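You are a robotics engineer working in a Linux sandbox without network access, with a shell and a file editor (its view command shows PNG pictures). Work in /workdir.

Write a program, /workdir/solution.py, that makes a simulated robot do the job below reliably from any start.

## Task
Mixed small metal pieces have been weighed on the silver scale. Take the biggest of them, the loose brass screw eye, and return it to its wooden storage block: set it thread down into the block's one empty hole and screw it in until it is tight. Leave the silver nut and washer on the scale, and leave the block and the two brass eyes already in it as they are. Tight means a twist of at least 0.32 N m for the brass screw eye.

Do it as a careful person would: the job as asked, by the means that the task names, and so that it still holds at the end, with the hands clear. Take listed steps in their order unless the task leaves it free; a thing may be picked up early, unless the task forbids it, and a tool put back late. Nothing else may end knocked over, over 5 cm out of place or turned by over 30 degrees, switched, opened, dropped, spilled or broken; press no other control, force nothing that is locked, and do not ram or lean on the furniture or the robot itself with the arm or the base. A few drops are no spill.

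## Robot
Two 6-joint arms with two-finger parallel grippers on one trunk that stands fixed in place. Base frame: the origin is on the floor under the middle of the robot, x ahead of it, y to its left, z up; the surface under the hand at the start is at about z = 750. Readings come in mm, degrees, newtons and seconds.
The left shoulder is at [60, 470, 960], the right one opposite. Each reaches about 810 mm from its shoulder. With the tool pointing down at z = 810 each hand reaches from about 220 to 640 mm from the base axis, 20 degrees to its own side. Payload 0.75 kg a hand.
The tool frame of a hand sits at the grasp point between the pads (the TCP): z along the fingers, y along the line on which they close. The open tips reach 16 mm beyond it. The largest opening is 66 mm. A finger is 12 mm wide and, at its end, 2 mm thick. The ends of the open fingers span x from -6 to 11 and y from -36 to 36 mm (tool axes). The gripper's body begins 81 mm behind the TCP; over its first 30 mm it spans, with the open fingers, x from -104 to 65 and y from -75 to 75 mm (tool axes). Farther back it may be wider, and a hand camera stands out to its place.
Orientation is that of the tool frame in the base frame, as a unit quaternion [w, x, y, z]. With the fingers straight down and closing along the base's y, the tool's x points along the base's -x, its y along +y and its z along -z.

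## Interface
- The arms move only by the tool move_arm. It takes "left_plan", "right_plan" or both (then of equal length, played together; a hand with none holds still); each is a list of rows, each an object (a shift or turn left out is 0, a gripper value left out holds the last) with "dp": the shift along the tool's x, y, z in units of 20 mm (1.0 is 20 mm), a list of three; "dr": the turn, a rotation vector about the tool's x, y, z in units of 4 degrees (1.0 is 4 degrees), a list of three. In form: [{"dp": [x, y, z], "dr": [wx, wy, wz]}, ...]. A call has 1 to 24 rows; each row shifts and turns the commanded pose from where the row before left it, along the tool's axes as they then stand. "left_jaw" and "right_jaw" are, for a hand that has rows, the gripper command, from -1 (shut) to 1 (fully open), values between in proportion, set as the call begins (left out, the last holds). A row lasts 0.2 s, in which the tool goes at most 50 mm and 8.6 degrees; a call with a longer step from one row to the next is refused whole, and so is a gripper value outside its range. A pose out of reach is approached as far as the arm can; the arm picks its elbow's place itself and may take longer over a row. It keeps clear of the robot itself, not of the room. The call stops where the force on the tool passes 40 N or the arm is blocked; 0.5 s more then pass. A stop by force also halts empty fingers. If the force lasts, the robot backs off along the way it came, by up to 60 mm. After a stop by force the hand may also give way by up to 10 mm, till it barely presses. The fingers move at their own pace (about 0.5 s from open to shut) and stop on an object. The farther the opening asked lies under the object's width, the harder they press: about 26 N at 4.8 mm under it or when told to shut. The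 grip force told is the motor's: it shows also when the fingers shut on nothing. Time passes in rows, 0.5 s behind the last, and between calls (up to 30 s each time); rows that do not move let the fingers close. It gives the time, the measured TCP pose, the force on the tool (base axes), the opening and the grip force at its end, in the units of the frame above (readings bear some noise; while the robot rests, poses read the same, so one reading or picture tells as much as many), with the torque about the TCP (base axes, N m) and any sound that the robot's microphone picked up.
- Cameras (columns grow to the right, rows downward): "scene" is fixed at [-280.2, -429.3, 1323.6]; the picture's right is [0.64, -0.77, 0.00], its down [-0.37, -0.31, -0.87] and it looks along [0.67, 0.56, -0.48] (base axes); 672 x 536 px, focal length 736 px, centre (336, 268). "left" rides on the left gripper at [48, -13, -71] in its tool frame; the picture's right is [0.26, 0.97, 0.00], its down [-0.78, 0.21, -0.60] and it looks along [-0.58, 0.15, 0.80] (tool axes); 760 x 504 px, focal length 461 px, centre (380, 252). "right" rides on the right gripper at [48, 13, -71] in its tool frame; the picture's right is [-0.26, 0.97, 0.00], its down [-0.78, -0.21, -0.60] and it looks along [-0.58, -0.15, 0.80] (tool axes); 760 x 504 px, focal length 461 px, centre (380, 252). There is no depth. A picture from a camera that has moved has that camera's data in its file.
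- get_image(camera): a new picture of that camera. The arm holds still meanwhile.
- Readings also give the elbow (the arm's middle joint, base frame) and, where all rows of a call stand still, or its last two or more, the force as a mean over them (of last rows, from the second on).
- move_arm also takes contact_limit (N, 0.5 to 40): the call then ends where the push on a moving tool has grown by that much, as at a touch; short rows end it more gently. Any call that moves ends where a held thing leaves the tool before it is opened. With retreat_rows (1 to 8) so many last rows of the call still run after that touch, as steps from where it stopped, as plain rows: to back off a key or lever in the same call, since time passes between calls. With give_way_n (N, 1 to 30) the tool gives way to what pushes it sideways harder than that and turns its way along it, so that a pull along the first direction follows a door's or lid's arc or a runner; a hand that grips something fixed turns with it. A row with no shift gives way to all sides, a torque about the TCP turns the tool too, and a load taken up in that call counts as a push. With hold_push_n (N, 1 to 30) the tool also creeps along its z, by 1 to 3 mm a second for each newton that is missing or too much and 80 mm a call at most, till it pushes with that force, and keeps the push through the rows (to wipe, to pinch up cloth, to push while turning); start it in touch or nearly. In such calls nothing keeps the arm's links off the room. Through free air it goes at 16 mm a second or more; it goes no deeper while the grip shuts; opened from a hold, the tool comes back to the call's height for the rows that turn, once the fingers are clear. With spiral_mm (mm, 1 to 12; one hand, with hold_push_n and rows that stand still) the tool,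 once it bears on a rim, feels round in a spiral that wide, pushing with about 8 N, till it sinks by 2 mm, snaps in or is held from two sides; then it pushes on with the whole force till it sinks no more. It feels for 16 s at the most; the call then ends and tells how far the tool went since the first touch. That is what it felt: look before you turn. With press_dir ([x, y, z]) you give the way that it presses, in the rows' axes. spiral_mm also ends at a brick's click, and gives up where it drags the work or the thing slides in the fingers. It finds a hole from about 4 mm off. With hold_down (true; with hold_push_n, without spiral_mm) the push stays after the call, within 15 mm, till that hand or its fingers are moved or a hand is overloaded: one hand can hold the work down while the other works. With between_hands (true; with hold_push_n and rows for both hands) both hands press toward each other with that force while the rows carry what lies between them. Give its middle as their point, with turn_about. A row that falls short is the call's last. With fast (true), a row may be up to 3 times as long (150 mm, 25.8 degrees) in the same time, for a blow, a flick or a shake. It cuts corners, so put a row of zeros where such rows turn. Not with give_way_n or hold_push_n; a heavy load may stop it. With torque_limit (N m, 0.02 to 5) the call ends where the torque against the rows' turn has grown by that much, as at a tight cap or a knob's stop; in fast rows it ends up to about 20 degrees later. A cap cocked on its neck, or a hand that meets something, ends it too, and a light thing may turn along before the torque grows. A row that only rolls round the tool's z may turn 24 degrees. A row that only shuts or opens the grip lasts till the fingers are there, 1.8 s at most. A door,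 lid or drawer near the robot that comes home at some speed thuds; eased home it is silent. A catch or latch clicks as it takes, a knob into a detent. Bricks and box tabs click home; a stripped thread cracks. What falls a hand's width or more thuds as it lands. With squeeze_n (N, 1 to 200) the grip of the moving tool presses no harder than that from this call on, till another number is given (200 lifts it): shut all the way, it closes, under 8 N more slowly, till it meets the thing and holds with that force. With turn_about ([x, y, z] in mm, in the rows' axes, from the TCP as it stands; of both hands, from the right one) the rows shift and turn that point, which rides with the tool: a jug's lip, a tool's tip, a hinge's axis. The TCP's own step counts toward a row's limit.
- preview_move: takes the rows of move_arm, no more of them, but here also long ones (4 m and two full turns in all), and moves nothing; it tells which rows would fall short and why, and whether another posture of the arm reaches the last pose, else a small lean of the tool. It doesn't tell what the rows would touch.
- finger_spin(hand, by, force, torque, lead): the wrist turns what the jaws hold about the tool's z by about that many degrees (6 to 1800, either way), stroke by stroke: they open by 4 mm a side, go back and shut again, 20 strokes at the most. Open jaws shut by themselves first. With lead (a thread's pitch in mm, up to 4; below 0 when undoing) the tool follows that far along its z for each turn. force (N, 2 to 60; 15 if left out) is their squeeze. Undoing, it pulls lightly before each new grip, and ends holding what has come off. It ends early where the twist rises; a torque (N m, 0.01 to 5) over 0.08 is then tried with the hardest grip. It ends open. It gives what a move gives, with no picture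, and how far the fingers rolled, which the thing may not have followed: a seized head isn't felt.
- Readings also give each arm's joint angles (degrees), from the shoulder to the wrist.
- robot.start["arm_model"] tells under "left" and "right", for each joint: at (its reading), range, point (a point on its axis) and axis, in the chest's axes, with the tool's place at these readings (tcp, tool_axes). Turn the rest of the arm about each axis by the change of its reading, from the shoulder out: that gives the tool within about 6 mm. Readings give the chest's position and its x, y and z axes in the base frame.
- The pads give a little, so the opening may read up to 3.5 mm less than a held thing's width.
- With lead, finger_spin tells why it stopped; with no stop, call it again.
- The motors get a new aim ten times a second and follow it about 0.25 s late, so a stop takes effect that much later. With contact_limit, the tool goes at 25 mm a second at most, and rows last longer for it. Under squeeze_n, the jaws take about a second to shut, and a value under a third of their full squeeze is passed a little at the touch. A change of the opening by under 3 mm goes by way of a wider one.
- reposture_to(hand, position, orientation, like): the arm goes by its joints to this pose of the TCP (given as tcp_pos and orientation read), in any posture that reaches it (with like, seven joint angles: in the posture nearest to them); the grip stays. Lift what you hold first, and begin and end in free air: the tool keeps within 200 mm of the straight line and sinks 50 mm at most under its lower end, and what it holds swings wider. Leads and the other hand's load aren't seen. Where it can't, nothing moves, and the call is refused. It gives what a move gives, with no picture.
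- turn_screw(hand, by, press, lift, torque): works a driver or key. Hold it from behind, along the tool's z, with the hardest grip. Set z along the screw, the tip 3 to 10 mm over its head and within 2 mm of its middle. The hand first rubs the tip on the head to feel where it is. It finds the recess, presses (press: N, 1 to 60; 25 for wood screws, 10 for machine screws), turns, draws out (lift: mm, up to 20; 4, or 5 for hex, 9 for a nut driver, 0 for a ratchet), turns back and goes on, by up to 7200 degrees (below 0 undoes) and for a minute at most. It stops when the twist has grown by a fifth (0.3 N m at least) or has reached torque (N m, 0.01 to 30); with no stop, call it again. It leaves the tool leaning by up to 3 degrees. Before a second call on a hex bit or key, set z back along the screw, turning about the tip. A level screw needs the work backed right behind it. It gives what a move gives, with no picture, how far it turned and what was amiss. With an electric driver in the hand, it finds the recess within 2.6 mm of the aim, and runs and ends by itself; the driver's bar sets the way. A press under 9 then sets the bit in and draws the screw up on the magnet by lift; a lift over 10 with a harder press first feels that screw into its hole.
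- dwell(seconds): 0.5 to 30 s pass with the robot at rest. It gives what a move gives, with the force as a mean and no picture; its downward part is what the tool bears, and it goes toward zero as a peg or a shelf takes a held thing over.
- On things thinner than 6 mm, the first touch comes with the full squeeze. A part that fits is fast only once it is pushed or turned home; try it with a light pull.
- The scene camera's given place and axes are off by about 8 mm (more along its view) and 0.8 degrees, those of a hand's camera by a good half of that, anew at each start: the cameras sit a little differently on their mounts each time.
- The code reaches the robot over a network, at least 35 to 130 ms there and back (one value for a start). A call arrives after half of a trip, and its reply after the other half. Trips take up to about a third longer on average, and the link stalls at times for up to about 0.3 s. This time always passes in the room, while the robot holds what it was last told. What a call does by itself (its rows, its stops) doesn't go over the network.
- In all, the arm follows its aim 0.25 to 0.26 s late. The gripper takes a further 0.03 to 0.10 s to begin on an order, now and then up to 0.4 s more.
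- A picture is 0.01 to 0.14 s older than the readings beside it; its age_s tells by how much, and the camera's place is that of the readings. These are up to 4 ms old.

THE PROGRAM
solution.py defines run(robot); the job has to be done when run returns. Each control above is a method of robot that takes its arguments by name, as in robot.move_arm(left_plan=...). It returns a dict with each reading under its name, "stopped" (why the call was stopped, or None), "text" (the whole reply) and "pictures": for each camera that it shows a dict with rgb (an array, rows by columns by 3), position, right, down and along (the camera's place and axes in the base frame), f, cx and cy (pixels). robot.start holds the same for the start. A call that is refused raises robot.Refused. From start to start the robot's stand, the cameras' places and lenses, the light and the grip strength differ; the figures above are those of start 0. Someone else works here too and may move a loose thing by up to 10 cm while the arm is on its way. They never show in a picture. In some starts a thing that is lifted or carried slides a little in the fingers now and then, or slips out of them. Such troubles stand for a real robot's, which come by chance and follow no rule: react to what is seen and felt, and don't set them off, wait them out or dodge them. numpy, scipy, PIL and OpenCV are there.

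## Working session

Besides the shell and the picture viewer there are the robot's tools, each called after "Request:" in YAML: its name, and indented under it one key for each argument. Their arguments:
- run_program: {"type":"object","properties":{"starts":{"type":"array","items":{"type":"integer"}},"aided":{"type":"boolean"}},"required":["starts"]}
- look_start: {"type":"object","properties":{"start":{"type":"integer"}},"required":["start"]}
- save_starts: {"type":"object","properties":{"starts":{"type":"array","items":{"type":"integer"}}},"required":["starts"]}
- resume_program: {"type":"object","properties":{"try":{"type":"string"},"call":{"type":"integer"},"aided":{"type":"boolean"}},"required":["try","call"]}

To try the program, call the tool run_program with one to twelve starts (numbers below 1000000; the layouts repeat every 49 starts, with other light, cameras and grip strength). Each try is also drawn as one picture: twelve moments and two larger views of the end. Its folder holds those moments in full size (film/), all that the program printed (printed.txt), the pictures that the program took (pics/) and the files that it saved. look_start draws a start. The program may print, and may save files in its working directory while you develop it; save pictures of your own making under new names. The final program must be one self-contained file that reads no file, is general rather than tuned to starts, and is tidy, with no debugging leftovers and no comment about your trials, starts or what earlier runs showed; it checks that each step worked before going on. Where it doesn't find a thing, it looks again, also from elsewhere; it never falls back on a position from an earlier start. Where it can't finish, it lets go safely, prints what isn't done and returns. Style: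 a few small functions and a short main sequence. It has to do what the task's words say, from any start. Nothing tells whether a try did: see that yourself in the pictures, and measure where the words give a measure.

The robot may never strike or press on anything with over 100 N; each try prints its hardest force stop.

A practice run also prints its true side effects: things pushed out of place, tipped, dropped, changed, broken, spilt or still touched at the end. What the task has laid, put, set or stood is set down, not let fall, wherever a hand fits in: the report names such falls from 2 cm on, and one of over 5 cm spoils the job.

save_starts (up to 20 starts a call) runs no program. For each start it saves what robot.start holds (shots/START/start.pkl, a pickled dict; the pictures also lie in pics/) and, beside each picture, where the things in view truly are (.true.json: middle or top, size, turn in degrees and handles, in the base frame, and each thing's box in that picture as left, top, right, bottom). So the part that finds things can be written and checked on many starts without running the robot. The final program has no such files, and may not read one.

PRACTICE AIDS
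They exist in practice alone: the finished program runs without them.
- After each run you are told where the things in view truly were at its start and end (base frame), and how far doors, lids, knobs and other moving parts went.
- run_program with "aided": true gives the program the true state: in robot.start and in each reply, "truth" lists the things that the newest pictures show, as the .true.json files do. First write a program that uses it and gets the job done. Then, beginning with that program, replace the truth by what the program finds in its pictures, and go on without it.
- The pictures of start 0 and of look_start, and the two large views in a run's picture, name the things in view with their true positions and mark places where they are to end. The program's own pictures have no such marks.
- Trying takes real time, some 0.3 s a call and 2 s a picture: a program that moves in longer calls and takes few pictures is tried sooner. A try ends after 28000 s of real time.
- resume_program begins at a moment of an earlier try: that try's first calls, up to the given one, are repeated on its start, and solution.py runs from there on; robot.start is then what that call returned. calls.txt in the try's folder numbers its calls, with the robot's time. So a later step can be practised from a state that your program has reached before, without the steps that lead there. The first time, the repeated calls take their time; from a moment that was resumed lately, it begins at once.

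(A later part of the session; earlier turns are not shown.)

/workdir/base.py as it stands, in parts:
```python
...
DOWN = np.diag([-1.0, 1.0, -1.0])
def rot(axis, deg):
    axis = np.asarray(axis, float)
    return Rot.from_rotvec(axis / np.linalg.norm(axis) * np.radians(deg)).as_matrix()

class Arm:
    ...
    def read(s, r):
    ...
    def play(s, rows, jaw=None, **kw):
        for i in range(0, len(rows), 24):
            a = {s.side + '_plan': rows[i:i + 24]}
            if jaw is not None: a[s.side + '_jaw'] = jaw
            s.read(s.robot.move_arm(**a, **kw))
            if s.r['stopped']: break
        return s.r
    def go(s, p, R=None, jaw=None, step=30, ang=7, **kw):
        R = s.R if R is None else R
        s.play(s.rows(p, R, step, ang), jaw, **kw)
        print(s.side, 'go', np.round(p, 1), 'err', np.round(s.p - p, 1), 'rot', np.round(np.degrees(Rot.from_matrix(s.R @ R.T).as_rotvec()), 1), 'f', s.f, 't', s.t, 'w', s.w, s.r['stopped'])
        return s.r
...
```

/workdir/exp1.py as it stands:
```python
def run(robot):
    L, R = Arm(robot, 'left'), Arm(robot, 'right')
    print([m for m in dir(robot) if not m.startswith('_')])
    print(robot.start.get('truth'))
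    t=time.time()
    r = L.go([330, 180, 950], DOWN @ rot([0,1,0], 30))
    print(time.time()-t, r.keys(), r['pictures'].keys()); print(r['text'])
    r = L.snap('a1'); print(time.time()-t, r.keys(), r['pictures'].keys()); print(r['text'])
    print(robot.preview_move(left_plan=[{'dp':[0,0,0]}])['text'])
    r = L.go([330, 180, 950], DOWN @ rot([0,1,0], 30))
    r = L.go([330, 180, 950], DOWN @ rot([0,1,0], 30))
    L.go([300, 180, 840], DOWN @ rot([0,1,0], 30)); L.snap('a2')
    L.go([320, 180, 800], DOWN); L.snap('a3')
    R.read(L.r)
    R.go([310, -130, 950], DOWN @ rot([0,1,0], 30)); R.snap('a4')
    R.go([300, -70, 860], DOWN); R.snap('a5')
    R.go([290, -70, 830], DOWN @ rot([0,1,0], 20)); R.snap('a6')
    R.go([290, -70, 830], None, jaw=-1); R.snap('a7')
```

Request:
run_program:
  starts: [0]
  aided: true

```text
start 0: the program crashed; ended at 2 s after 2 calls; force stops 0; side effects: none; picture: runs/005_start0/film.png
truly, at the start (base frame, mm): test block middle [310.0, -130.0, 772.0], turned -90.0 degrees; brass screw eye middle [310.0, -190.0, 804.0], turned -90.0 degrees; brass screw eye middle [310.0, -130.0, 804.0], turned -90.0 degrees; brass screw eye middle [330.0, 191.0, 771.0], turned -95.0 degrees; parts scale tare button middle [244.0, 155.0, 769.0], slid to -0.0 (shut 0.0, open 2.0); parts scale middle [330.0, 210.0, 759.0], turned -90.0 degrees; nut middle [390.0, 250.0, 772.0], turned -90.0 degrees; washer middle [290.0, 265.0, 769.0], turned -90.0 degrees; spring clamp middle [647.0, 40.0, 796.0], turned 60.0 degrees; screw eye middle [646.0, -67.0, 793.0], turned -75.0 degrees; clamp lever middle [662.0, 33.0, 796.0], turned to -0.0 degrees (shut 0.0, open 27.0); clamp lever middle [709.0, -82.0, 796.0], turned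 to -0.0 degrees (shut 0.0, open 27.0); spring clamp middle [708.0, -66.0, 796.0], turned 1.0 degrees
truly, at the end (base frame, mm): test block middle [310.0, -130.0, 772.0], turned -90.0 degrees; brass screw eye middle [330.0, 191.0, 771.0], turned -95.0 degrees; parts scale middle [330.0, 210.0, 759.0], turned -90.0 degrees; nut middle [390.0, 250.0, 772.0], turned -90.0 degrees; parts scale tare button middle [244.0, 155.0, 769.0], slid to -0.0 (shut 0.0, open 2.0); washer middle [290.0, 265.0, 769.0], turned -90.0 degrees; brass screw eye middle [310.0, -190.0, 804.0], turned -90.0 degrees; brass screw eye middle [310.0, -130.0, 804.0], turned -90.0 degrees; clamp tray middle [512.0, 410.0, 766.0], turned -90.0 degrees; spring clamp middle [647.0, 40.0, 796.0], turned 60.0 degrees; clamp lever middle [662.0, 33.0, 796.0], turned to -0.0 degrees (shut 0.0, open 27.0); screw eye middle [646.0, -67.0, 793.0], turned -75.0 degrees; foam pad middle [685.0, 8.0, 770.0]; clamp lever middle [709.0, -82.0, 796.0], turned to -0.0 degrees (shut 0.0, open 27.0); screw eye middle [725.0, 43.0, 793.0], turned -109.0 degrees; spring clamp middle [708.0, -66.0, 796.0], turned 1.0 degrees
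truly, parts that move: parts scale tare button slides from 0 (shut) to 2 (open) mm: -0 at the start, -0 to -0 on the way, -0 at the end; clamp lever turns from 0 (shut) to 27 (open) degrees: -0 at the start, -0 to -0 on the way, -0 at the end; clamp lever turns from 0 (shut) to 27 (open) degrees: -0 at the start, -0 to -0 on the way, -0 at the end
andles': [[659.0, 13.0, 796.0]], 'moves': 'turns', 'axis': [0.0, 0.0, -1.0], 'pivot': [657.0, 39.0, 796.0], 'now': -0.0, 'shut_open': [0.0, 27.0]}, {'name': 'clamp lever', 'centre': [709.0, -82.0, 796.0], 'handles': [[690.0, -90.0, 796.0]], 'moves': 'turns', 'axis': [0.0, 0.0, -1.0], 'pivot': [712.0, -74.0, 796.0], 'now': -0.0, 'shut_open': [0.0, 27.0]}, {'name': 'spring clamp', 'centre': [708.0, -66.0, 796.0], 'size': [51.0, 17.0, 12.0], 'yaw': 1.0, 'tilt': 0, 'foot_top_z': [790.0, 802.0]}]
left go [330 180 950] err [ 2.6 -3.   6.8] rot [-0.8 -1.5  0.1] f [ 2.5 -2.5  4.8] t [-0.09 -0.32  0.09] w 66.1 None
0.5970501899719238 dict_keys(['stopped', 'text', 'time', 'left_tcp_pos', 'left_orientation', 'left_wrist_force', 'left_wrist_torque', 'left_gripper_width', 'left_grasp_force', 'left_joint angles', 'left_elbow', 'right_tcp_pos', 'right_orientation', 'right_wrist_force', 'right_wrist_torque', 'right_gripper_width', 'right_grasp_force', 'right_joint angles', 'right_elbow', "left joints allow a turn about the tool's z of", 'chest position', 'chest axes', 'truth', 'pictures']) dict_keys([])
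time: 1.6
left_tcp_pos: [332.6, 177.0, 956.8]
left_orientation: [-0.246, 0.001, 0.969, -0.007]
left_wrist_force: [2.5, -2.5, 4.8]
left_wrist_torque: [-0.09, -0.32, 0.09]
left_gripper_width: 66.1
left_grasp_force: 0.0
left_joint angles: [38.3, 24.5, 0.0, 80.3, 18.0, 97.6, 37.0]
left_elbow: [200.0, 362.3, 1207.9]
right_tcp_pos: [364.7, -205.1, 1047.6]
right_orientation: [-0.004, -0.001, 1.0, -0.004]
right_wrist_force: [-3.7, -3.8, -4.1]
right_wrist_torque: [0.27, -0.26, -0.03]
right_gripper_width: 66.0
right_grasp_force: 0.0
right_joint angles: [41.0, 9.0, 0.0, 80.9, 0.0, 90.7, 40.9]
right_elbow: [139.5, -402.6, 1247.9]
left joints allow a turn about the tool's z of: [210.0, -130.0]
chest position: [0.0, -0.0, 960.0]
chest axes: [[1.0, 0.0, 0.0], [0.0, 1.0, 0.0], [0.0, 0.0, 1.0]]
Traceback (most recent call last):
  File "solution.py", line 57, in run
    r = L.snap('a1'); print(time.time()-t, r.keys(), r['pictures'].keys()); print(r['text'])
  File "solution.py", line 47, in snap
    s.read(r)
    ~~~~~~^^^
  File "solution.py", line 16, in read
    s.p = np.array(r[s.side + '_tcp_pos'], float)
                   ~^^^^^^^^^^^^^^^^^^^^^
KeyError: 'left_tcp_pos'
```

```bash
cd /workdir; python3 - <<'E'
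s=open('base.py').read()
s=s.replace("""        s.read(r)
        if name: pickle.dump(r, open(name + '.pkl', 'wb'))""","""        if name: pickle.dump({**s.r, **r}, open(name + '.pkl', 'wb'))""")
open('base.py','w').write(s)
E
sed -i "s/    print(robot.start.get('truth'))//" exp1.py
cat base.py exp1.py > solution.py
```

```text
(no output)
```

Request:
run_program:
  starts: [0]
  aided: true

```text
start 0: the program ran to its end; ended at 12 s after 17 calls; force stops 0; side effects: none; picture: runs/006_start0/film.png
truly, at the start (base frame, mm): test block middle [310.0, -130.0, 772.0], turned -90.0 degrees; brass screw eye middle [310.0, -190.0, 804.0], turned -90.0 degrees; brass screw eye middle [310.0, -130.0, 804.0], turned -90.0 degrees; brass screw eye middle [330.0, 191.0, 771.0], turned -95.0 degrees; parts scale tare button middle [244.0, 155.0, 769.0], slid to -0.0 (shut 0.0, open 2.0); parts scale middle [330.0, 210.0, 759.0], turned -90.0 degrees; nut middle [390.0, 250.0, 772.0], turned -90.0 degrees; washer middle [290.0, 265.0, 769.0], turned -90.0 degrees; spring clamp middle [647.0, 40.0, 796.0], turned 60.0 degrees; screw eye middle [646.0, -67.0, 793.0], turned -75.0 degrees; clamp lever middle [662.0, 33.0, 796.0], turned to -0.0 degrees (shut 0.0, open 27.0); clamp lever middle [709.0, -82.0, 796.0], turned to -0.0 degrees (shut 0.0, open 27.0); spring clamp middle [708.0, -66.0, 796.0], turned 1.0 degrees
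truly, at the end (base frame, mm): test block middle [310.0, -130.0, 772.0], turned -90.0 degrees; brass screw eye middle [330.0, 191.0, 771.0], turned -95.0 degrees; parts scale middle [330.0, 210.0, 759.0], turned -90.0 degrees; brass screw eye middle [310.0, -130.0, 804.0], turned -90.0 degrees; parts scale tare button middle [244.0, 155.0, 769.0], slid to -0.0 (shut 0.0, open 2.0); washer middle [290.0, 265.0, 769.0], turned -90.0 degrees; nut middle [390.0, 250.0, 772.0], turned -90.0 degrees; brass screw eye middle [310.0, -190.0, 804.0], turned -90.0 degrees; clamp tray middle [512.0, 410.0, 766.0], turned -90.0 degrees; screw eye middle [646.0, -67.0, 793.0], turned -75.0 degrees; spring clamp middle [647.0, 40.0, 796.0], turned 60.0 degrees; clamp lever middle [662.0, 33.0, 796.0], turned to -0.0 degrees (shut 0.0, open 27.0); foam pad middle [685.0, 8.0, 770.0]; spring clamp middle [708.0, -66.0, 796.0], turned 1.0 degrees; clamp lever middle [709.0, -82.0, 796.0], turned to -0.0 degrees (shut 0.0, open 27.0); eye tray middle [512.0, 565.0, 766.0], turned -90.0 degrees
truly, parts that move: parts scale tare button slides from 0 (shut) to 2 (open) mm: -0 at the start, -0 to -0 on the way, -0 at the end; clamp lever turns from 0 (shut) to 27 (open) degrees: -0 at the start, -0 to -0 on the way, -0 at the end; clamp lever turns from 0 (shut) to 27 (open) degrees: -0 at the start, -0 to -0 on the way, -0 at the end
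['Refused', 'start']
left go [330 180 950] err [ 3.1 -2.9  6.8] rot [-0.6 -1.6  0.1] f [ 2.5 -2.5  4.8] t [-0.09 -0.31  0.09] w 66.1 None
0.6748228073120117 dict_keys(['stopped', 'text', 'time', 'left_tcp_pos', 'left_orientation', 'left_wrist_force', 'left_wrist_torque', 'left_gripper_width', 'left_grasp_force', 'left_joint angles', 'left_elbow', 'right_tcp_pos', 'right_orientation', 'right_wrist_force', 'right_wrist_torque', 'right_gripper_width', 'right_grasp_force', 'right_joint angles', 'right_elbow', "left joints allow a turn about the tool's z of", 'chest position', 'chest axes', 'truth', 'pictures']) dict_keys([])
time: 1.6
left_tcp_pos: [333.1, 177.1, 956.8]
left_orientation: [-0.245, 0.0, 0.969, -0.005]
left_wrist_force: [2.5, -2.5, 4.8]
left_wrist_torque: [-0.09, -0.31, 0.09]
left_gripper_width: 66.1
left_grasp_force: 0.0
left_joint angles: [38.3, 24.5, 0.0, 80.1, 17.8, 97.6, 37.1]
left_elbow: [200.0, 362.3, 1207.9]
right_tcp_pos: [364.7, -205.1, 1047.6]
right_orientation: [-0.004, -0.001, 1.0, -0.004]
right_wrist_force: [-3.7, -3.8, -4.1]
right_wrist_torque: [0.27, -0.26, -0.03]
right_gripper_width: 66.0
right_grasp_force: 0.0
right_joint angles: [41.0, 9.0, 0.0, 80.9, 0.0, 90.7, 40.9]
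right_elbow: [139.5, -402.6, 1247.9]
left joints allow a turn about the tool's z of: [210.0, -130.0]
chest position: [0.0, -0.0, 960.0]
chest axes: [[1.0, 0.0, 0.0], [0.0, 1.0, 0.0], [0.0, 0.0, 1.0]]
1.510556697845459 dict_keys(['stopped', 'text', 'taken', 'truth', 'pictures']) dict_keys(['left'])
taken
every row is in reach
left go [330 180 950] err [-0.9  0.4  0.1] rot [-0.3  0.5  0.1] f [ 3.3 -2.4  4.2] t [-0.02 -0.31  0.1 ] w 66.1 None
left go [330 180 950] err [-1.1  1.2 -2.3] rot [-0.1  0.7 -0.2] f [-6.   3.   0.8] t [-0.21 -0.21  0.17] w 66.1 None
left go [300 180 840] err [3.1 1.3 2.2] rot [ 0.1 -0.3  0.1] f [ 3.8 -3.1  5.8] t [ 0.2   0.12 -0.12] w 66.1 None
left go [320 180 800] err [ -4.9   3.  -14.1] rot [ 1.3  1.6 -0.1] f [  9.8 -12.   -6.6] t [0.09 0.21 0.02] w 66.1 None
right go [ 310 -130  950] err [ 1.3 -2.7  3. ] rot [ 0.1 -0.8  0.1] f [-13.5 -12.4  -3.7] t [ 0.12 -0.35 -0.11] w 66.0 None
right go [300 -70 860] err [-1.1  2.6  4.2] rot [ 0.5  0.5 -0.1] f [1.8 1.7 6.1] t [-0.18  0.21  0.  ] w 66.0 None
right go [290 -70 830] err [-1.1 -1.1 -3.7] rot [-0.2 -0.5 -0.1] f [-11.6 -14.3   2.2] t [ 0.16 -0.39 -0.04] w 66.0 None
right go [290 -70 830] err [ 0.6  1.  -0.6] rot [-0.2  0.4  0.2] f [-10.4 -14.    1.4] t [ 0.34 -0.19 -0.12] w 0.1 None
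```

```bash
cd /workdir; ls runs/006_start0 runs/006_start0/*/; cat runs/006_start0/calls.txt | cut -c1-200; cat > mont.py <<'E'
import sys
from PIL import Image
out=sys.argv[1]; cols=int(sys.argv[2]); fs=sys.argv[3:]
ims=[Image.open(f).convert('RGB') for f in fs]
w=max(i.width for i in ims); h=max(i.height for i in ims)
W=Image.new('RGB',(w*cols,h*((len(ims)+cols-1)//cols)))
for k,i in enumerate(ims): W.paste(i,((k%cols)*w,(k//cols)*h))
W.save(out)
E
python3 mont.py v/m.png 2 runs/006_start0/pics/*.png
```

```text
runs/006_start0:
a1.pkl
a2.pkl
a3.pkl
a4.pkl
a5.pkl
a6.pkl
a7.pkl
calls.txt
film
film.png
pics
printed.txt
solution.py

runs/006_start0/film/:
00_0s.png
01_0s.png
02_6s.png
03_6s.png
04_6s.png
05_6s.png
06_12s.png
07_12s.png
08_12s.png
09_12s.png
10_12s.png
11_12s.png

runs/006_start0/pics/:
000_left.json
000_left.png
000_right.json
000_right.png
000_scene.json
000_scene.png
002_left.json
002_left.png
007_left.json
007_left.png
010_left.json
010_left.png
012_right.json
012_right.png
014_right.json
014_right.png
016_right.json
016_right.png
019_right.json
019_right.png
1 1.6 s move_arm
2 1.7 s get_image
3 1.7 s preview_move
4 2.5 s move_arm
5 3.2 s move_arm
6 4.6 s move_arm
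7 4.6 s get_image
8 6.2 s move_arm
9 6.3 s get_image
10 7.8 s move_arm
11 7.9 s get_image
12 9.5 s move_arm
13 9.5 s get_image
14 10.8 s move_arm
15 10.8 s get_image
16 11.6 s move_arm
17 11.7 s get_image
```

```bash
cd /workdir; python3 mont.py v/m.png 2 runs/006_start0/pics/0{02,07,10,12,14,16,19}*.png
```

```text
(no output)
```

View /workdir/v/m.png

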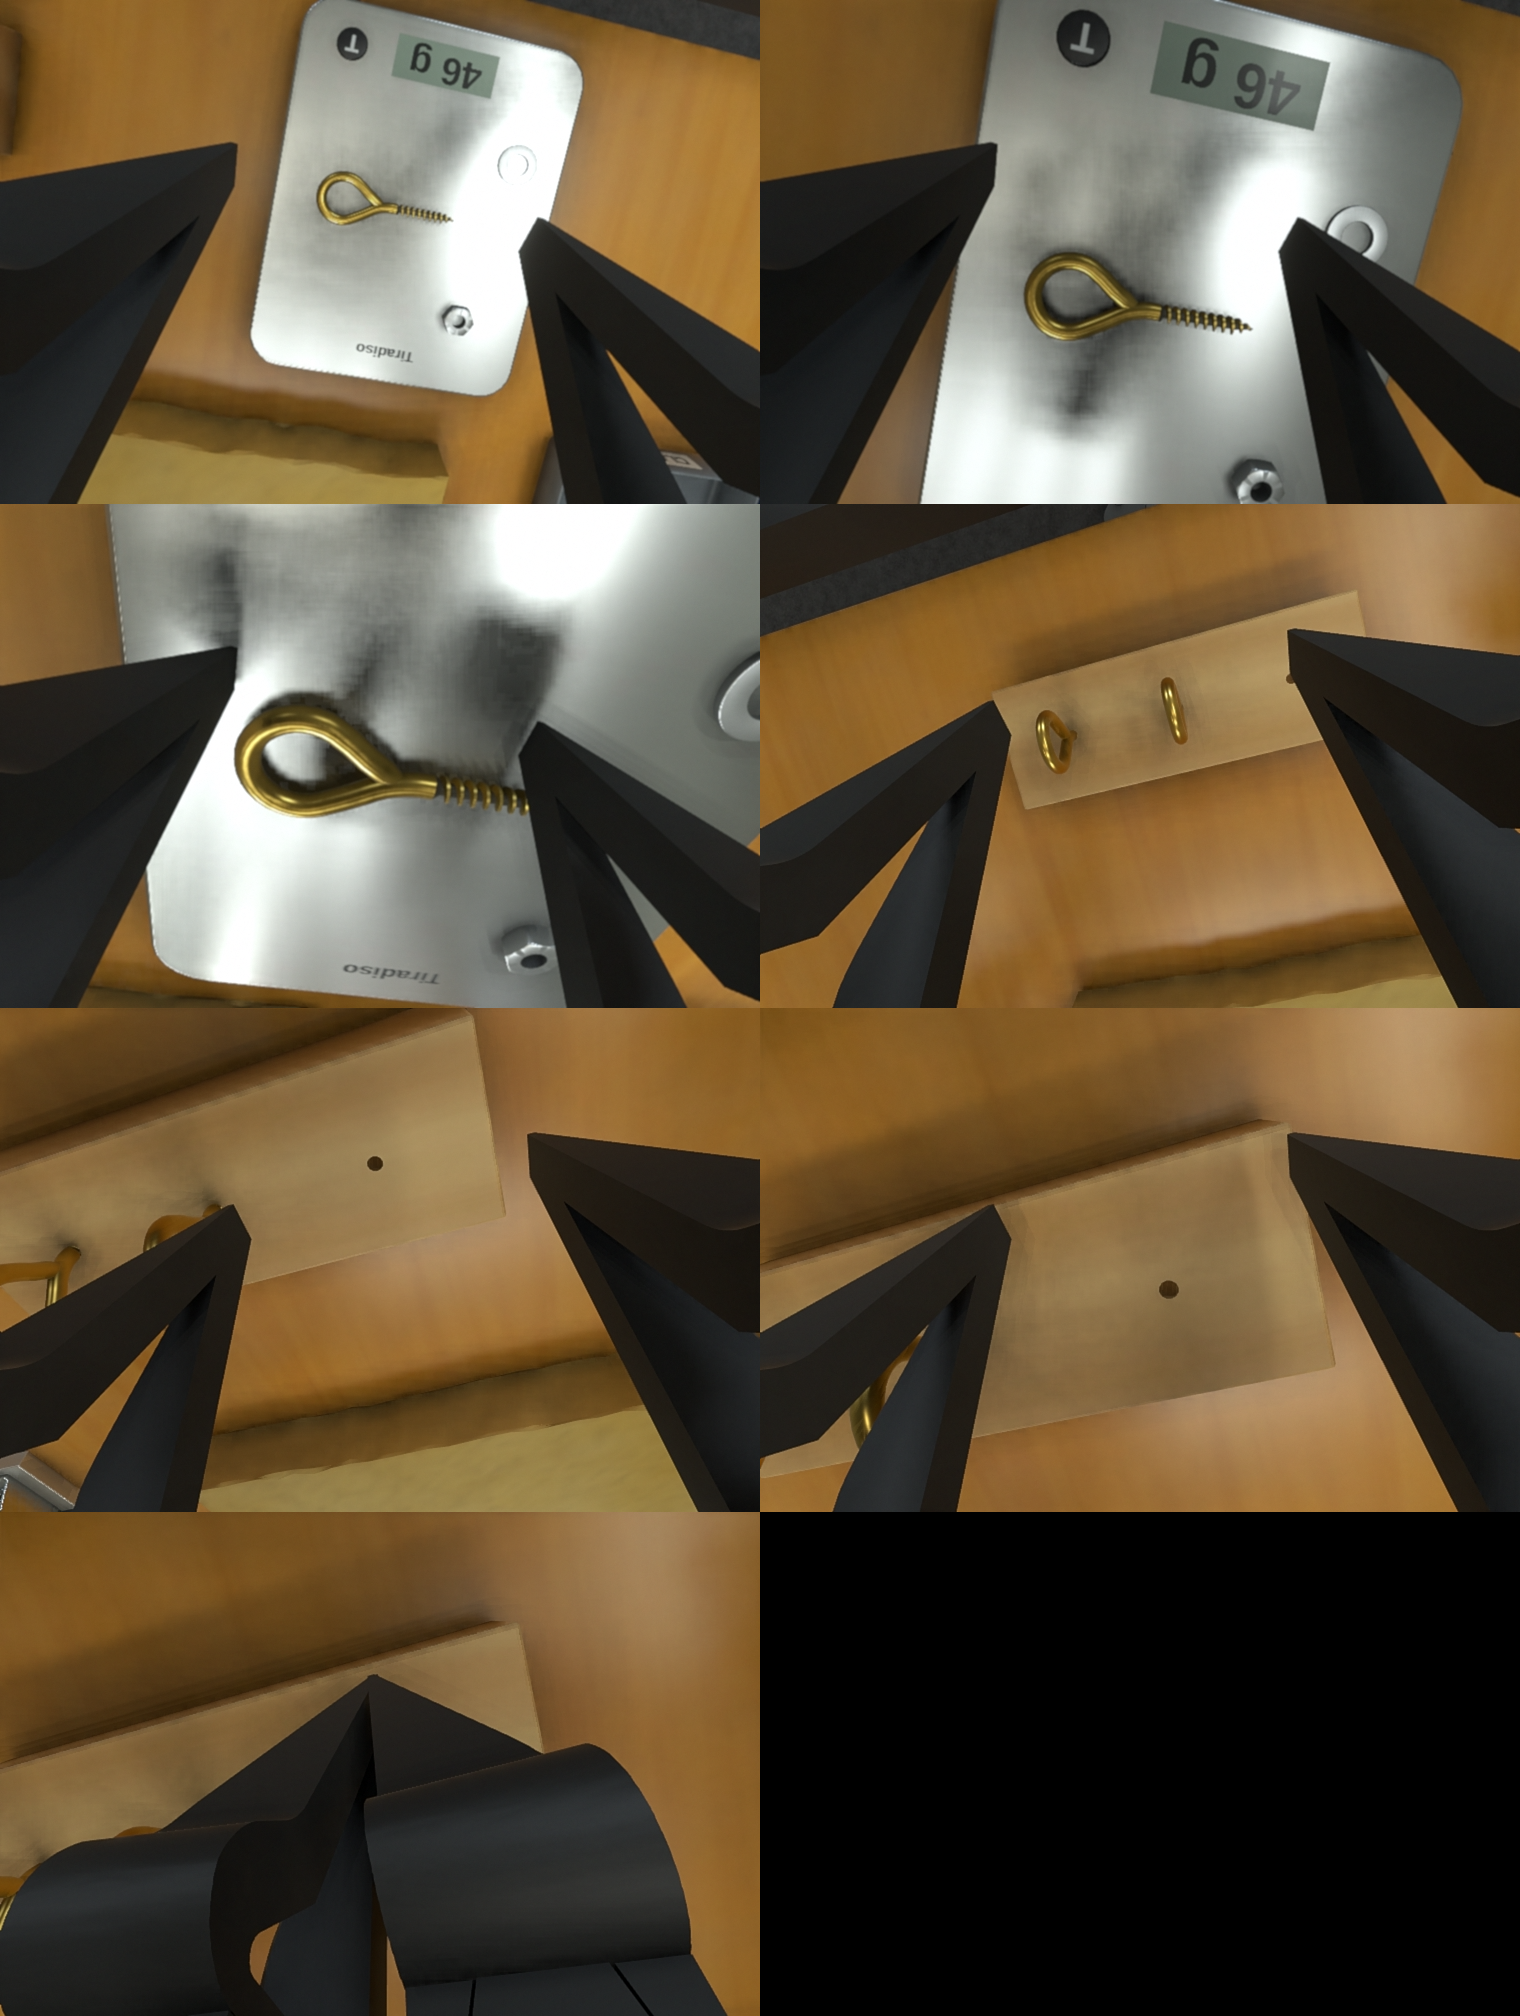

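```bash
cd /workdir; cat > kin.py <<'E'
import numpy as np, pickle
from scipy.spatial.transform import Rotation as Rot
from scipy.optimize import least_squares
from base import DOWN, rot
D=pickle.load(open('shots/0/start.pkl','rb'))
M=D['arm_model']
def fk(side,q,pts=False):
    m=M[side]; R=np.eye(3); t=np.zeros(3); P=[]
    for i in range(7):
        a=np.array(m['axis'][i]); p=np.array(m['point'][i])
        P.append(R@p+t+[0,0,960])
        if np.linalg.norm(a)<.5: continue
        Ri=rot(a,q[i]-m['at'][i]); t=t+R@(p-Ri@p); R=R@Ri
    out=R@np.array(m['tcp'])+t+[0,0,960], R@np.array(m['tool_axes']).T
    return (*out,P) if pts else out
def ik(side,p,R,q0=None):
    m=M[side]; rg=np.array(m['range']); idx=[0,1,3,4,5,6]
    q0=np.array(m['at'] if q0 is None else q0,float)
    def f(x):
        q=np.zeros(7); q[idx]=x; pp,RR=fk(side,q)
        return np.r_[pp-p,200*Rot.from_matrix(RR@R.T).as_rotvec()]
    s=least_squares(f,np.clip(q0[idx],rg[idx,0]+.01,rg[idx,1]-.01),bounds=(rg[idx,0],rg[idx,1]))
    q=np.zeros(7); q[idx]=s.x
    return q,np.linalg.norm(s.fun)
def path(side,poses,q0=None,n=8):
    q=np.array(M[side]['at'] if q0 is None else q0,float)
    for p,R in poses:
        p0,R0=fk(side,q); rv=Rot.from_matrix(R0.T@R).as_rotvec(); worst=0
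        for i in range(1,n+1):
            q,e=ik(side,p0+(np.array(p)-p0)*i/n,R0@Rot.from_rotvec(rv*i/n).as_matrix(),q); worst=max(worst,e)
        print(side,np.round(p),q.round(0),round(e,1),round(worst,1))
    return q
def frame(z,x):
    z=np.array(z,float); z/=np.linalg.norm(z); x=np.array(x,float); x-=z*(x@z); x/=np.linalg.norm(x)
    return np.c_[x,np.cross(z,x),z]
E
python3 - <<'E'
import sys; sys.path.insert(0,'/workdir')
from kin import *
import cv2
r=pickle.load(open('runs/006_start0/a1.pkl','rb'))
print(fk('left',r['left_joint angles'])[0], r['left_tcp_pos'])
for nm in ['a1','a2','a3']:
    r=pickle.load(open(f'runs/006_start0/{nm}.pkl','rb')); c=r['pictures']['left']
    def pr(P):
        d=np.array(P)-c['position']; z=d@c['along']; return np.round([c['cx']+c['f']*(d@c['right'])/z,c['cy']+c['f']*(d@c['down'])/z])
    print(nm,pr([244,155,771]),pr([390,250,776]),pr([290,265,771]),pr([330,191,771]))
    print(r['truth'][0], r['taken'])
for s in range(6):
    d=pickle.load(open(f'shots/{s}/start.pkl','rb'))
    for side in ['left','right']:
        c=d['pictures'][side]; w,x,y,z=d[side+'_orientation']; R=Rot.from_quat([x,y,z,w]).as_matrix()
        print(s,side,(R.T@(c['position']-d[side+'_tcp_pos'])).round(1),(R.T@c['along']).round(3),(R.T@c['right']).round(3),c['f'],c['rgb'].shape)
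E
python3 mont.py v/m.png 3 shots/{0,1,2,3,4,5}/pics/000_left.png shots/{0,1,2,3,4,5}/pics/000_right.png
```

```text
[333.16209772 177.12737675 956.96413552] [333.1, 177.1, 956.8]
a1 [341.  34.] [442. 320.] [504. 163.] [369. 201.]
{'name': 'test block', 'centre': [310.0, -130.0, 772.0], 'size': [200.0, 70.0, 45.0], 'yaw': -90.0, 'tilt': 0, 'foot_top_z': [750.0, 795.0]} 
a2 [314.  18.] [485. 490.] [587. 233.] [364. 300.]
{'name': 'test block', 'centre': [310.0, -130.0, 772.0], 'size': [200.0, 70.0, 45.0], 'yaw': -90.0, 'tilt': 0, 'foot_top_z': [750.0, 795.0]} 
a3 [ 300. -361.] [523. 453.] [780. 182.] [396. 264.]
{'name': 'test block', 'centre': [310.0, -130.0, 772.0], 'size': [200.0, 70.0, 45.0], 'yaw': -90.0, 'tilt': 0, 'foot_top_z': [750.0, 795.0]} 
0 left [ 48.4 -12.5 -70.5] [-0.578  0.151  0.802] [0.255 0.967 0.002] 461.3 (504, 760, 3)
0 right [ 47.4  13.4 -71. ] [-0.577 -0.154  0.802] [-0.257  0.967  0.001] 461.3 (504, 760, 3)
1 left [ 47.7 -13.  -70.6] [-0.578  0.152  0.802] [0.256 0.967 0.002] 461.3 (504, 760, 3)
1 right [ 48.9  12.1 -71.3] [-0.578 -0.154  0.802] [-0.257  0.967  0.001] 461.3 (504, 760, 3)
2 left [ 47.9 -13.2 -70.2] [-0.575  0.154  0.804] [ 0.257  0.966 -0.   ] 461.3 (504, 760, 3)
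2 right [ 48.8  12.4 -71.3] [-0.575 -0.153  0.804] [-0.255  0.967  0.002] 461.3 (504, 760, 3)
3 left [ 49.8 -13.3 -68.9] [-0.576  0.152  0.803] [0.256 0.967 0.   ] 461.3 (504, 760, 3)
3 right [ 48.9  13.  -71. ] [-0.576 -0.155  0.803] [-0.256  0.967  0.002] 461.3 (504, 760, 3)
4 left [ 47.8 -12.9 -70.7] [-0.576  0.152  0.803] [ 0.255  0.967 -0.   ] 461.3 (504, 760, 3)
4 right [ 49.1  13.2 -71.4] [-0.576 -0.153  0.803] [-0.257  0.967 -0.   ] 461.3 (504, 760, 3)
5 left [ 48.8 -12.9 -70.4] [-0.578  0.155  0.802] [ 0.257  0.967 -0.001] 461.3 (504, 760, 3)
5 right [ 47.7  14.  -71.9] [-0.576 -0.15   0.804] [-0.255  0.967 -0.002] 461.3 (504, 760, 3)
```

View /workdir/v/m.png

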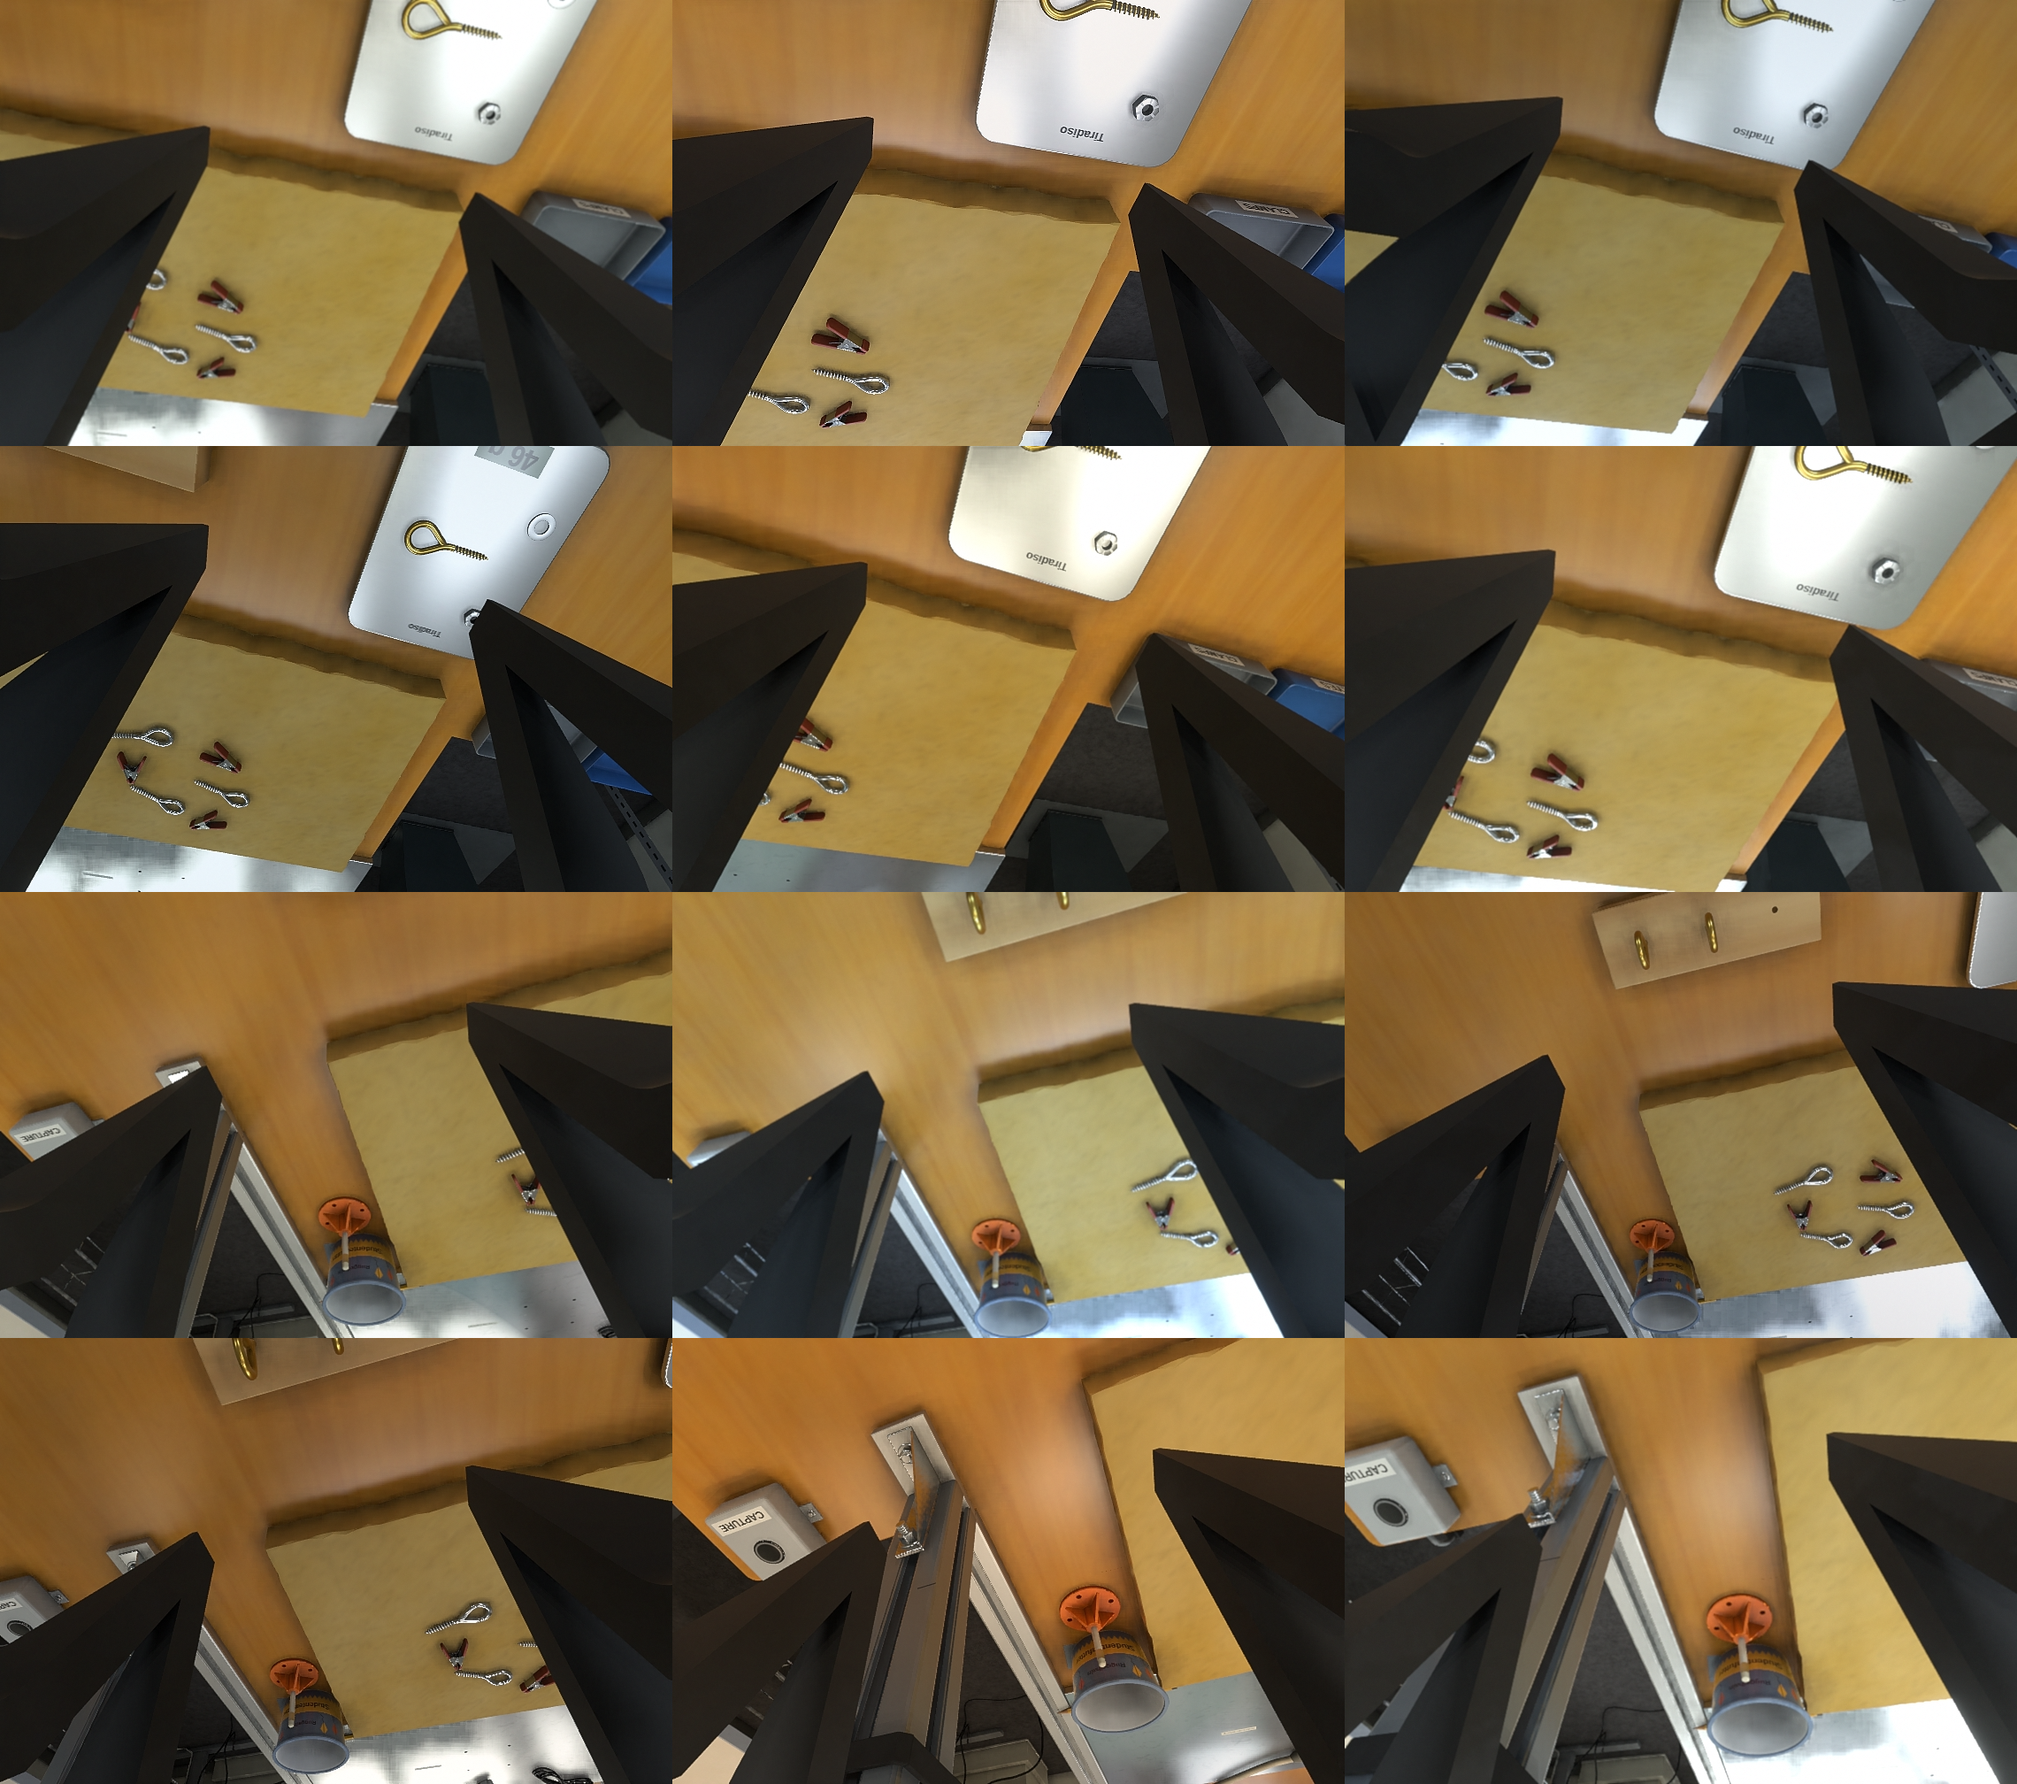

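```bash
cd /workdir; cat > exp2.py <<'E'
def run(robot):
    L, R = Arm(robot, 'left'), Arm(robot, 'right')
    P=np.array([310, -70, 880.])
    R.go(P, DOWN)
    def st(tag, d, n=1, extra=0):
        R.play([{'dp': (DOWN.T @ np.array(d) / 20/n).tolist()}]*n+[{'dp':[0,0,0]}]*extra)
        print(tag, d, np.round(R.p - P, 1), np.round(np.degrees(Rot.from_matrix(R.R @ DOWN.T).as_rotvec()), 1), R.f, R.q[[0,1,3,4,5,6]], R.r['time'])
    for i in range(3): st('zero', [0,0,0])
    R.read(robot.dwell(seconds=5)); print(np.round(R.p-P,1))
    for ax in range(3):
        for sg in (1,-1):
            for i in range(6):
                d=[0,0,0]; d[ax]=sg*1.5
                st('s', d)
    for a in (90,-180,90):
        R.play([{'dr':[0,0,a/4/8]}]*8); print(a, np.round(R.p - P, 1), R.f, R.t, R.q[[0,1,3,4,5,6]])
E
cat base.py exp2.py > solution.py
python3 - <<'E'
import sys; sys.path.insert(0,'/workdir')
from kin import *
for y in (191,91):
    q=path('left',[([330,y,900],frame([0,0,-1],[0,-1,0])),([330,y,785],frame([0,0,-1],[0,-1,0])),([330,y-130,870],frame([0,0,-1],[0,-1,0]))])
    q=path('right',[([330,y-200,900],frame([0,1,0],[-1,0,0])),([330,y-150,860],frame([0,1,0],[-1,0,0])),([330,y-150,860],frame([0,1,0],[0,0,1])),([310,y-261,880],DOWN)])
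E
```

```text
left [330 191 900] [ 46.  12.   0. 105.   0.  62. 136.] 0.0 0.0
left [330 191 785] [ 46.  26.   0. 111.   0.  43. 136.] 0.0 0.0
left [330  61 870] [ 57.  32.   0.  79.   0.  68. 147.] 0.0 0.0
right [330  -9 900] [ 44.  37.   0. 113. 130.  70. -68.] 0.0 0.0
right [330  41 860] [ 49.  47.   0. 102. 135.  68. -69.] 0.0 0.0
right [330  41 860] [ 49.  47.   0. 102. 135.  68.  21.] 0.0 0.0
right [310 -70 880] [58. 28.  0. 84.  0. 67. 58.] 0.0 0.0
left [330  91 900] [ 55.  26.   0.  85.   0.  70. 144.] 0.0 0.0
left [330  91 785] [ 55.  36.   0.  91.   0.  53. 144.] 0.0 0.0
left [330 -39 870] [ 62.  54.   0.  40.   0.  86. 152.] 0.0 0.0
right [ 330 -109  900] [ 31.  32.   0. 127. 119.  80. -72.] 0.0 0.0
right [330 -59 860] [ 38.  42.   0. 119. 126.  78. -75.] 0.0 0.0
right [330 -59 860] [ 38.  42.   0. 119. 126.  78.  15.] 0.0 0.0
right [ 310 -170  880] [ 50.  15.   0. 106.   0.  59.  50.] 0.0 0.0
```

Request:
run_program:
  starts: [0]

```text
start 0: the program ran to its end; ended at 44 s after 44 calls; force stops 0; side effects: none; picture: runs/007_start0/film.png
truly, at the start (base frame, mm): test block middle [310.0, -130.0, 772.0], turned -90.0 degrees; brass screw eye middle [310.0, -190.0, 804.0], turned -90.0 degrees; brass screw eye middle [310.0, -130.0, 804.0], turned -90.0 degrees; brass screw eye middle [330.0, 191.0, 771.0], turned -95.0 degrees; parts scale tare button middle [244.0, 155.0, 769.0], slid to -0.0 (shut 0.0, open 2.0); parts scale middle [330.0, 210.0, 759.0], turned -90.0 degrees; nut middle [390.0, 250.0, 772.0], turned -90.0 degrees; washer middle [290.0, 265.0, 769.0], turned -90.0 degrees; spring clamp middle [647.0, 40.0, 796.0], turned 60.0 degrees; screw eye middle [646.0, -67.0, 793.0], turned -75.0 degrees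; clamp lever middle [662.0, 33.0, 796.0], turned to -0.0 degrees (shut 0.0, open 27.0); clamp lever middle [709.0, -82.0, 796.0], turned to -0.0 degrees (shut 0.0, open 27.0); spring clamp middle [708.0, -66.0, 796.0], turned 1.0 degrees
truly, at the end (base frame, mm): test block middle [310.0, -130.0, 772.0], turned -90.0 degrees; brass screw eye middle [310.0, -130.0, 804.0], turned -90.0 degrees; brass screw eye middle [310.0, -190.0, 804.0], turned -90.0 degrees; parts scale tare button middle [244.0, 155.0, 769.0], slid to -0.0 (shut 0.0, open 2.0); brass screw eye middle [330.0, 191.0, 771.0], turned -95.0 degrees; parts scale middle [330.0, 210.0, 759.0], turned -90.0 degrees; nut middle [390.0, 250.0, 772.0], turned -90.0 degrees; washer middle [290.0, 265.0, 769.0], turned -90.0 degrees; screw eye middle [646.0, -67.0, 793.0], turned -75.0 degrees; spring clamp middle [647.0, 40.0, 796.0], turned 60.0 degrees; clamp lever middle [662.0, 33.0, 796.0], turned to -0.0 degrees (shut 0.0, open 27.0); foam pad middle [685.0, 8.0, 770.0]; spring clamp middle [708.0, -66.0, 796.0], turned 1.0 degrees; clamp lever middle [709.0, -82.0, 796.0], turned to -0.0 degrees (shut 0.0, open 27.0); screw eye middle [725.0, 43.0, 793.0], turned -109.0 degrees
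truly, parts that move: parts scale tare button slides from 0 (shut) to 2 (open) mm: -0 at the start, -0 to -0 on the way, -0 at the end; clamp lever turns from 0 (shut) to 27 (open) degrees: -0 at the start, -0 to -0 on the way, -0 at the end; clamp lever turns from 0 (shut) to 27 (open) degrees: -0 at the start, -0 to -0 on the way, -0 at the end
0.4  2.6 -0.6] [-0.2 -0.1  0. ] [ -7.3 -12.9  -1.1] [58.2 29.  83.5 -0.2 67.7 58.2] 21.4
s [0, 1.5, 0] [1.  4.5 1.3] [ 0.  -0.3  0. ] [ -8.2 -13.8  -1.3] [58.3 29.  83.  -0.2 67.8 58.3] 22.1
s [0, 1.5, 0] [1.8 6.5 3. ] [ 0.1 -0.5  0. ] [ -8.5 -15.2  -1.3] [58.3 29.2 82.4 -0.2 68.1 58.4] 22.9
s [0, 1.5, 0] [1.5 7.7 2.3] [ 0.1 -0.5  0. ] [ -9.1 -15.1   0. ] [58.4 29.4 82.1 -0.2 68.2 58.5] 23.7
s [0, -1.5, 0] [1.5 7.8 2.3] [ 0.1 -0.5  0. ] [-2.4 -3.5  0.3] [58.4 29.4 82.1 -0.2 68.2 58.5] 24.4
s [0, -1.5, 0] [1.3 7.5 1.9] [ 0.1 -0.3  0. ] [3.2 3.8 4.2] [58.4 29.4 82.2 -0.2 68.2 58.5] 25.2
s [0, -1.5, 0] [ 0.2  5.5 -0.8] [-0.3 -0.1  0. ] [4.5 7.4 3.5] [58.4 29.4 82.7 -0.2 68.1 58.4] 25.9
s [0, -1.5, 0] [ 0.   4.1 -1.9] [-0.5  0.   0. ] [5.4 8.7 1.8] [58.4 29.4 83.  -0.2 68.  58.4] 26.7
s [0, -1.5, 0] [-0.1  2.7 -3.1] [-0.6  0.1 -0.1] [5.8 9.9 1.5] [58.3 29.4 83.2 -0.2 67.9 58.4] 27.4
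s [0, -1.5, 0] [-0.6  0.2 -5.7] [-0.9  0.3 -0.1] [ 7. 13.  0.] [58.2 29.4 83.8 -0.3 67.8 58.3] 28.2
s [0, 0, 1.5] [-0.6  0.1 -5.7] [-0.9  0.3 -0.1] [ 4.3  8.1 -1.8] [58.2 29.4 83.8 -0.3 67.8 58.3] 28.9
s [0, 0, 1.5] [-0.6  0.  -5.6] [-0.9  0.3 -0.1] [ 2.9  6.8 -3.3] [58.2 29.4 83.8 -0.3 67.8 58.3] 29.7
s [0, 0, 1.5] [-0.7 -0.2 -5.5] [-1.   0.3 -0.1] [ 2.5  5.3 -5. ] [58.2 29.3 83.8 -0.3 67.9 58.3] 30.5
s [0, 0, 1.5] [-1.  -0.7 -5.4] [-1.1  0.3 -0.1] [ 3.   5.9 -4.9] [58.2 29.3 83.8 -0.3 68.  58.3] 31.2
s [0, 0, 1.5] [-1.4 -1.4 -5.1] [-1.3  0.5 -0.1] [ 3.9  6.9 -5.3] [58.2 29.3 83.8 -0.3 68.3 58.3] 32.0
s [0, 0, 1.5] [-1.6 -2.1 -4.8] [-1.6  0.6 -0.1] [-1.9 -1.2 -7.4] [58.1 29.3 83.8 -0.3 68.6 58.3] 32.7
s [0, 0, -1.5] [-1.5 -2.1 -4.5] [-1.5  0.6 -0.1] [ 4.9  7.4 -4.3] [58.1 29.3 83.8 -0.3 68.6 58.3] 33.5
s [0, 0, -1.5] [-1.4 -2.  -4.3] [-1.5  0.6 -0.1] [ 4.3  8.  -2.7] [58.1 29.3 83.8 -0.3 68.6 58.3] 34.3
s [0, 0, -1.5] [-1.  -1.4 -4.2] [-1.3  0.5 -0.1] [ 4.7 10.  -1.3] [58.1 29.2 83.8 -0.3 68.3 58.3] 35.0
s [0, 0, -1.5] [-0.4 -0.6 -4.3] [-1.   0.3 -0.1] [ 4.9  8.8 -0.7] [58.1 29.2 83.8 -0.3 68.1 58.3] 35.9
s [0, 0, -1.5] [-0.2 -0.3 -4.6] [-0.9  0.2 -0.1] [ 6.4 11.8  1.1] [58.1 29.2 83.9 -0.3 67.8 58.3] 36.6
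s [0, 0, -1.5] [ 0.2  0.  -4.7] [-0.8  0.1 -0.1] [ 5.8 10.9  1.2] [58.1 29.2 83.9 -0.3 67.6 58.3] 37.4
90 [ 0.6 -0.1 -4.9] [4.9 7.6 0.7] [-0.25  0.26 -0.05] [ 58.1  29.2  84.   -0.4  67.4 147.7]
-180 [ 0.7  0.  -5.6] [ 4.6  9.  -0.4] [-0.12 -0.04  0.05] [ 58.   29.1  84.2  -0.4  67.2 -31.4]
90 [ 0.3 -0.2 -5.4] [-2.5 -3.6 -4.2] [ 0.31 -0.2   0.03] [58.  29.1 84.2 -0.2 67.3 57.6]
```

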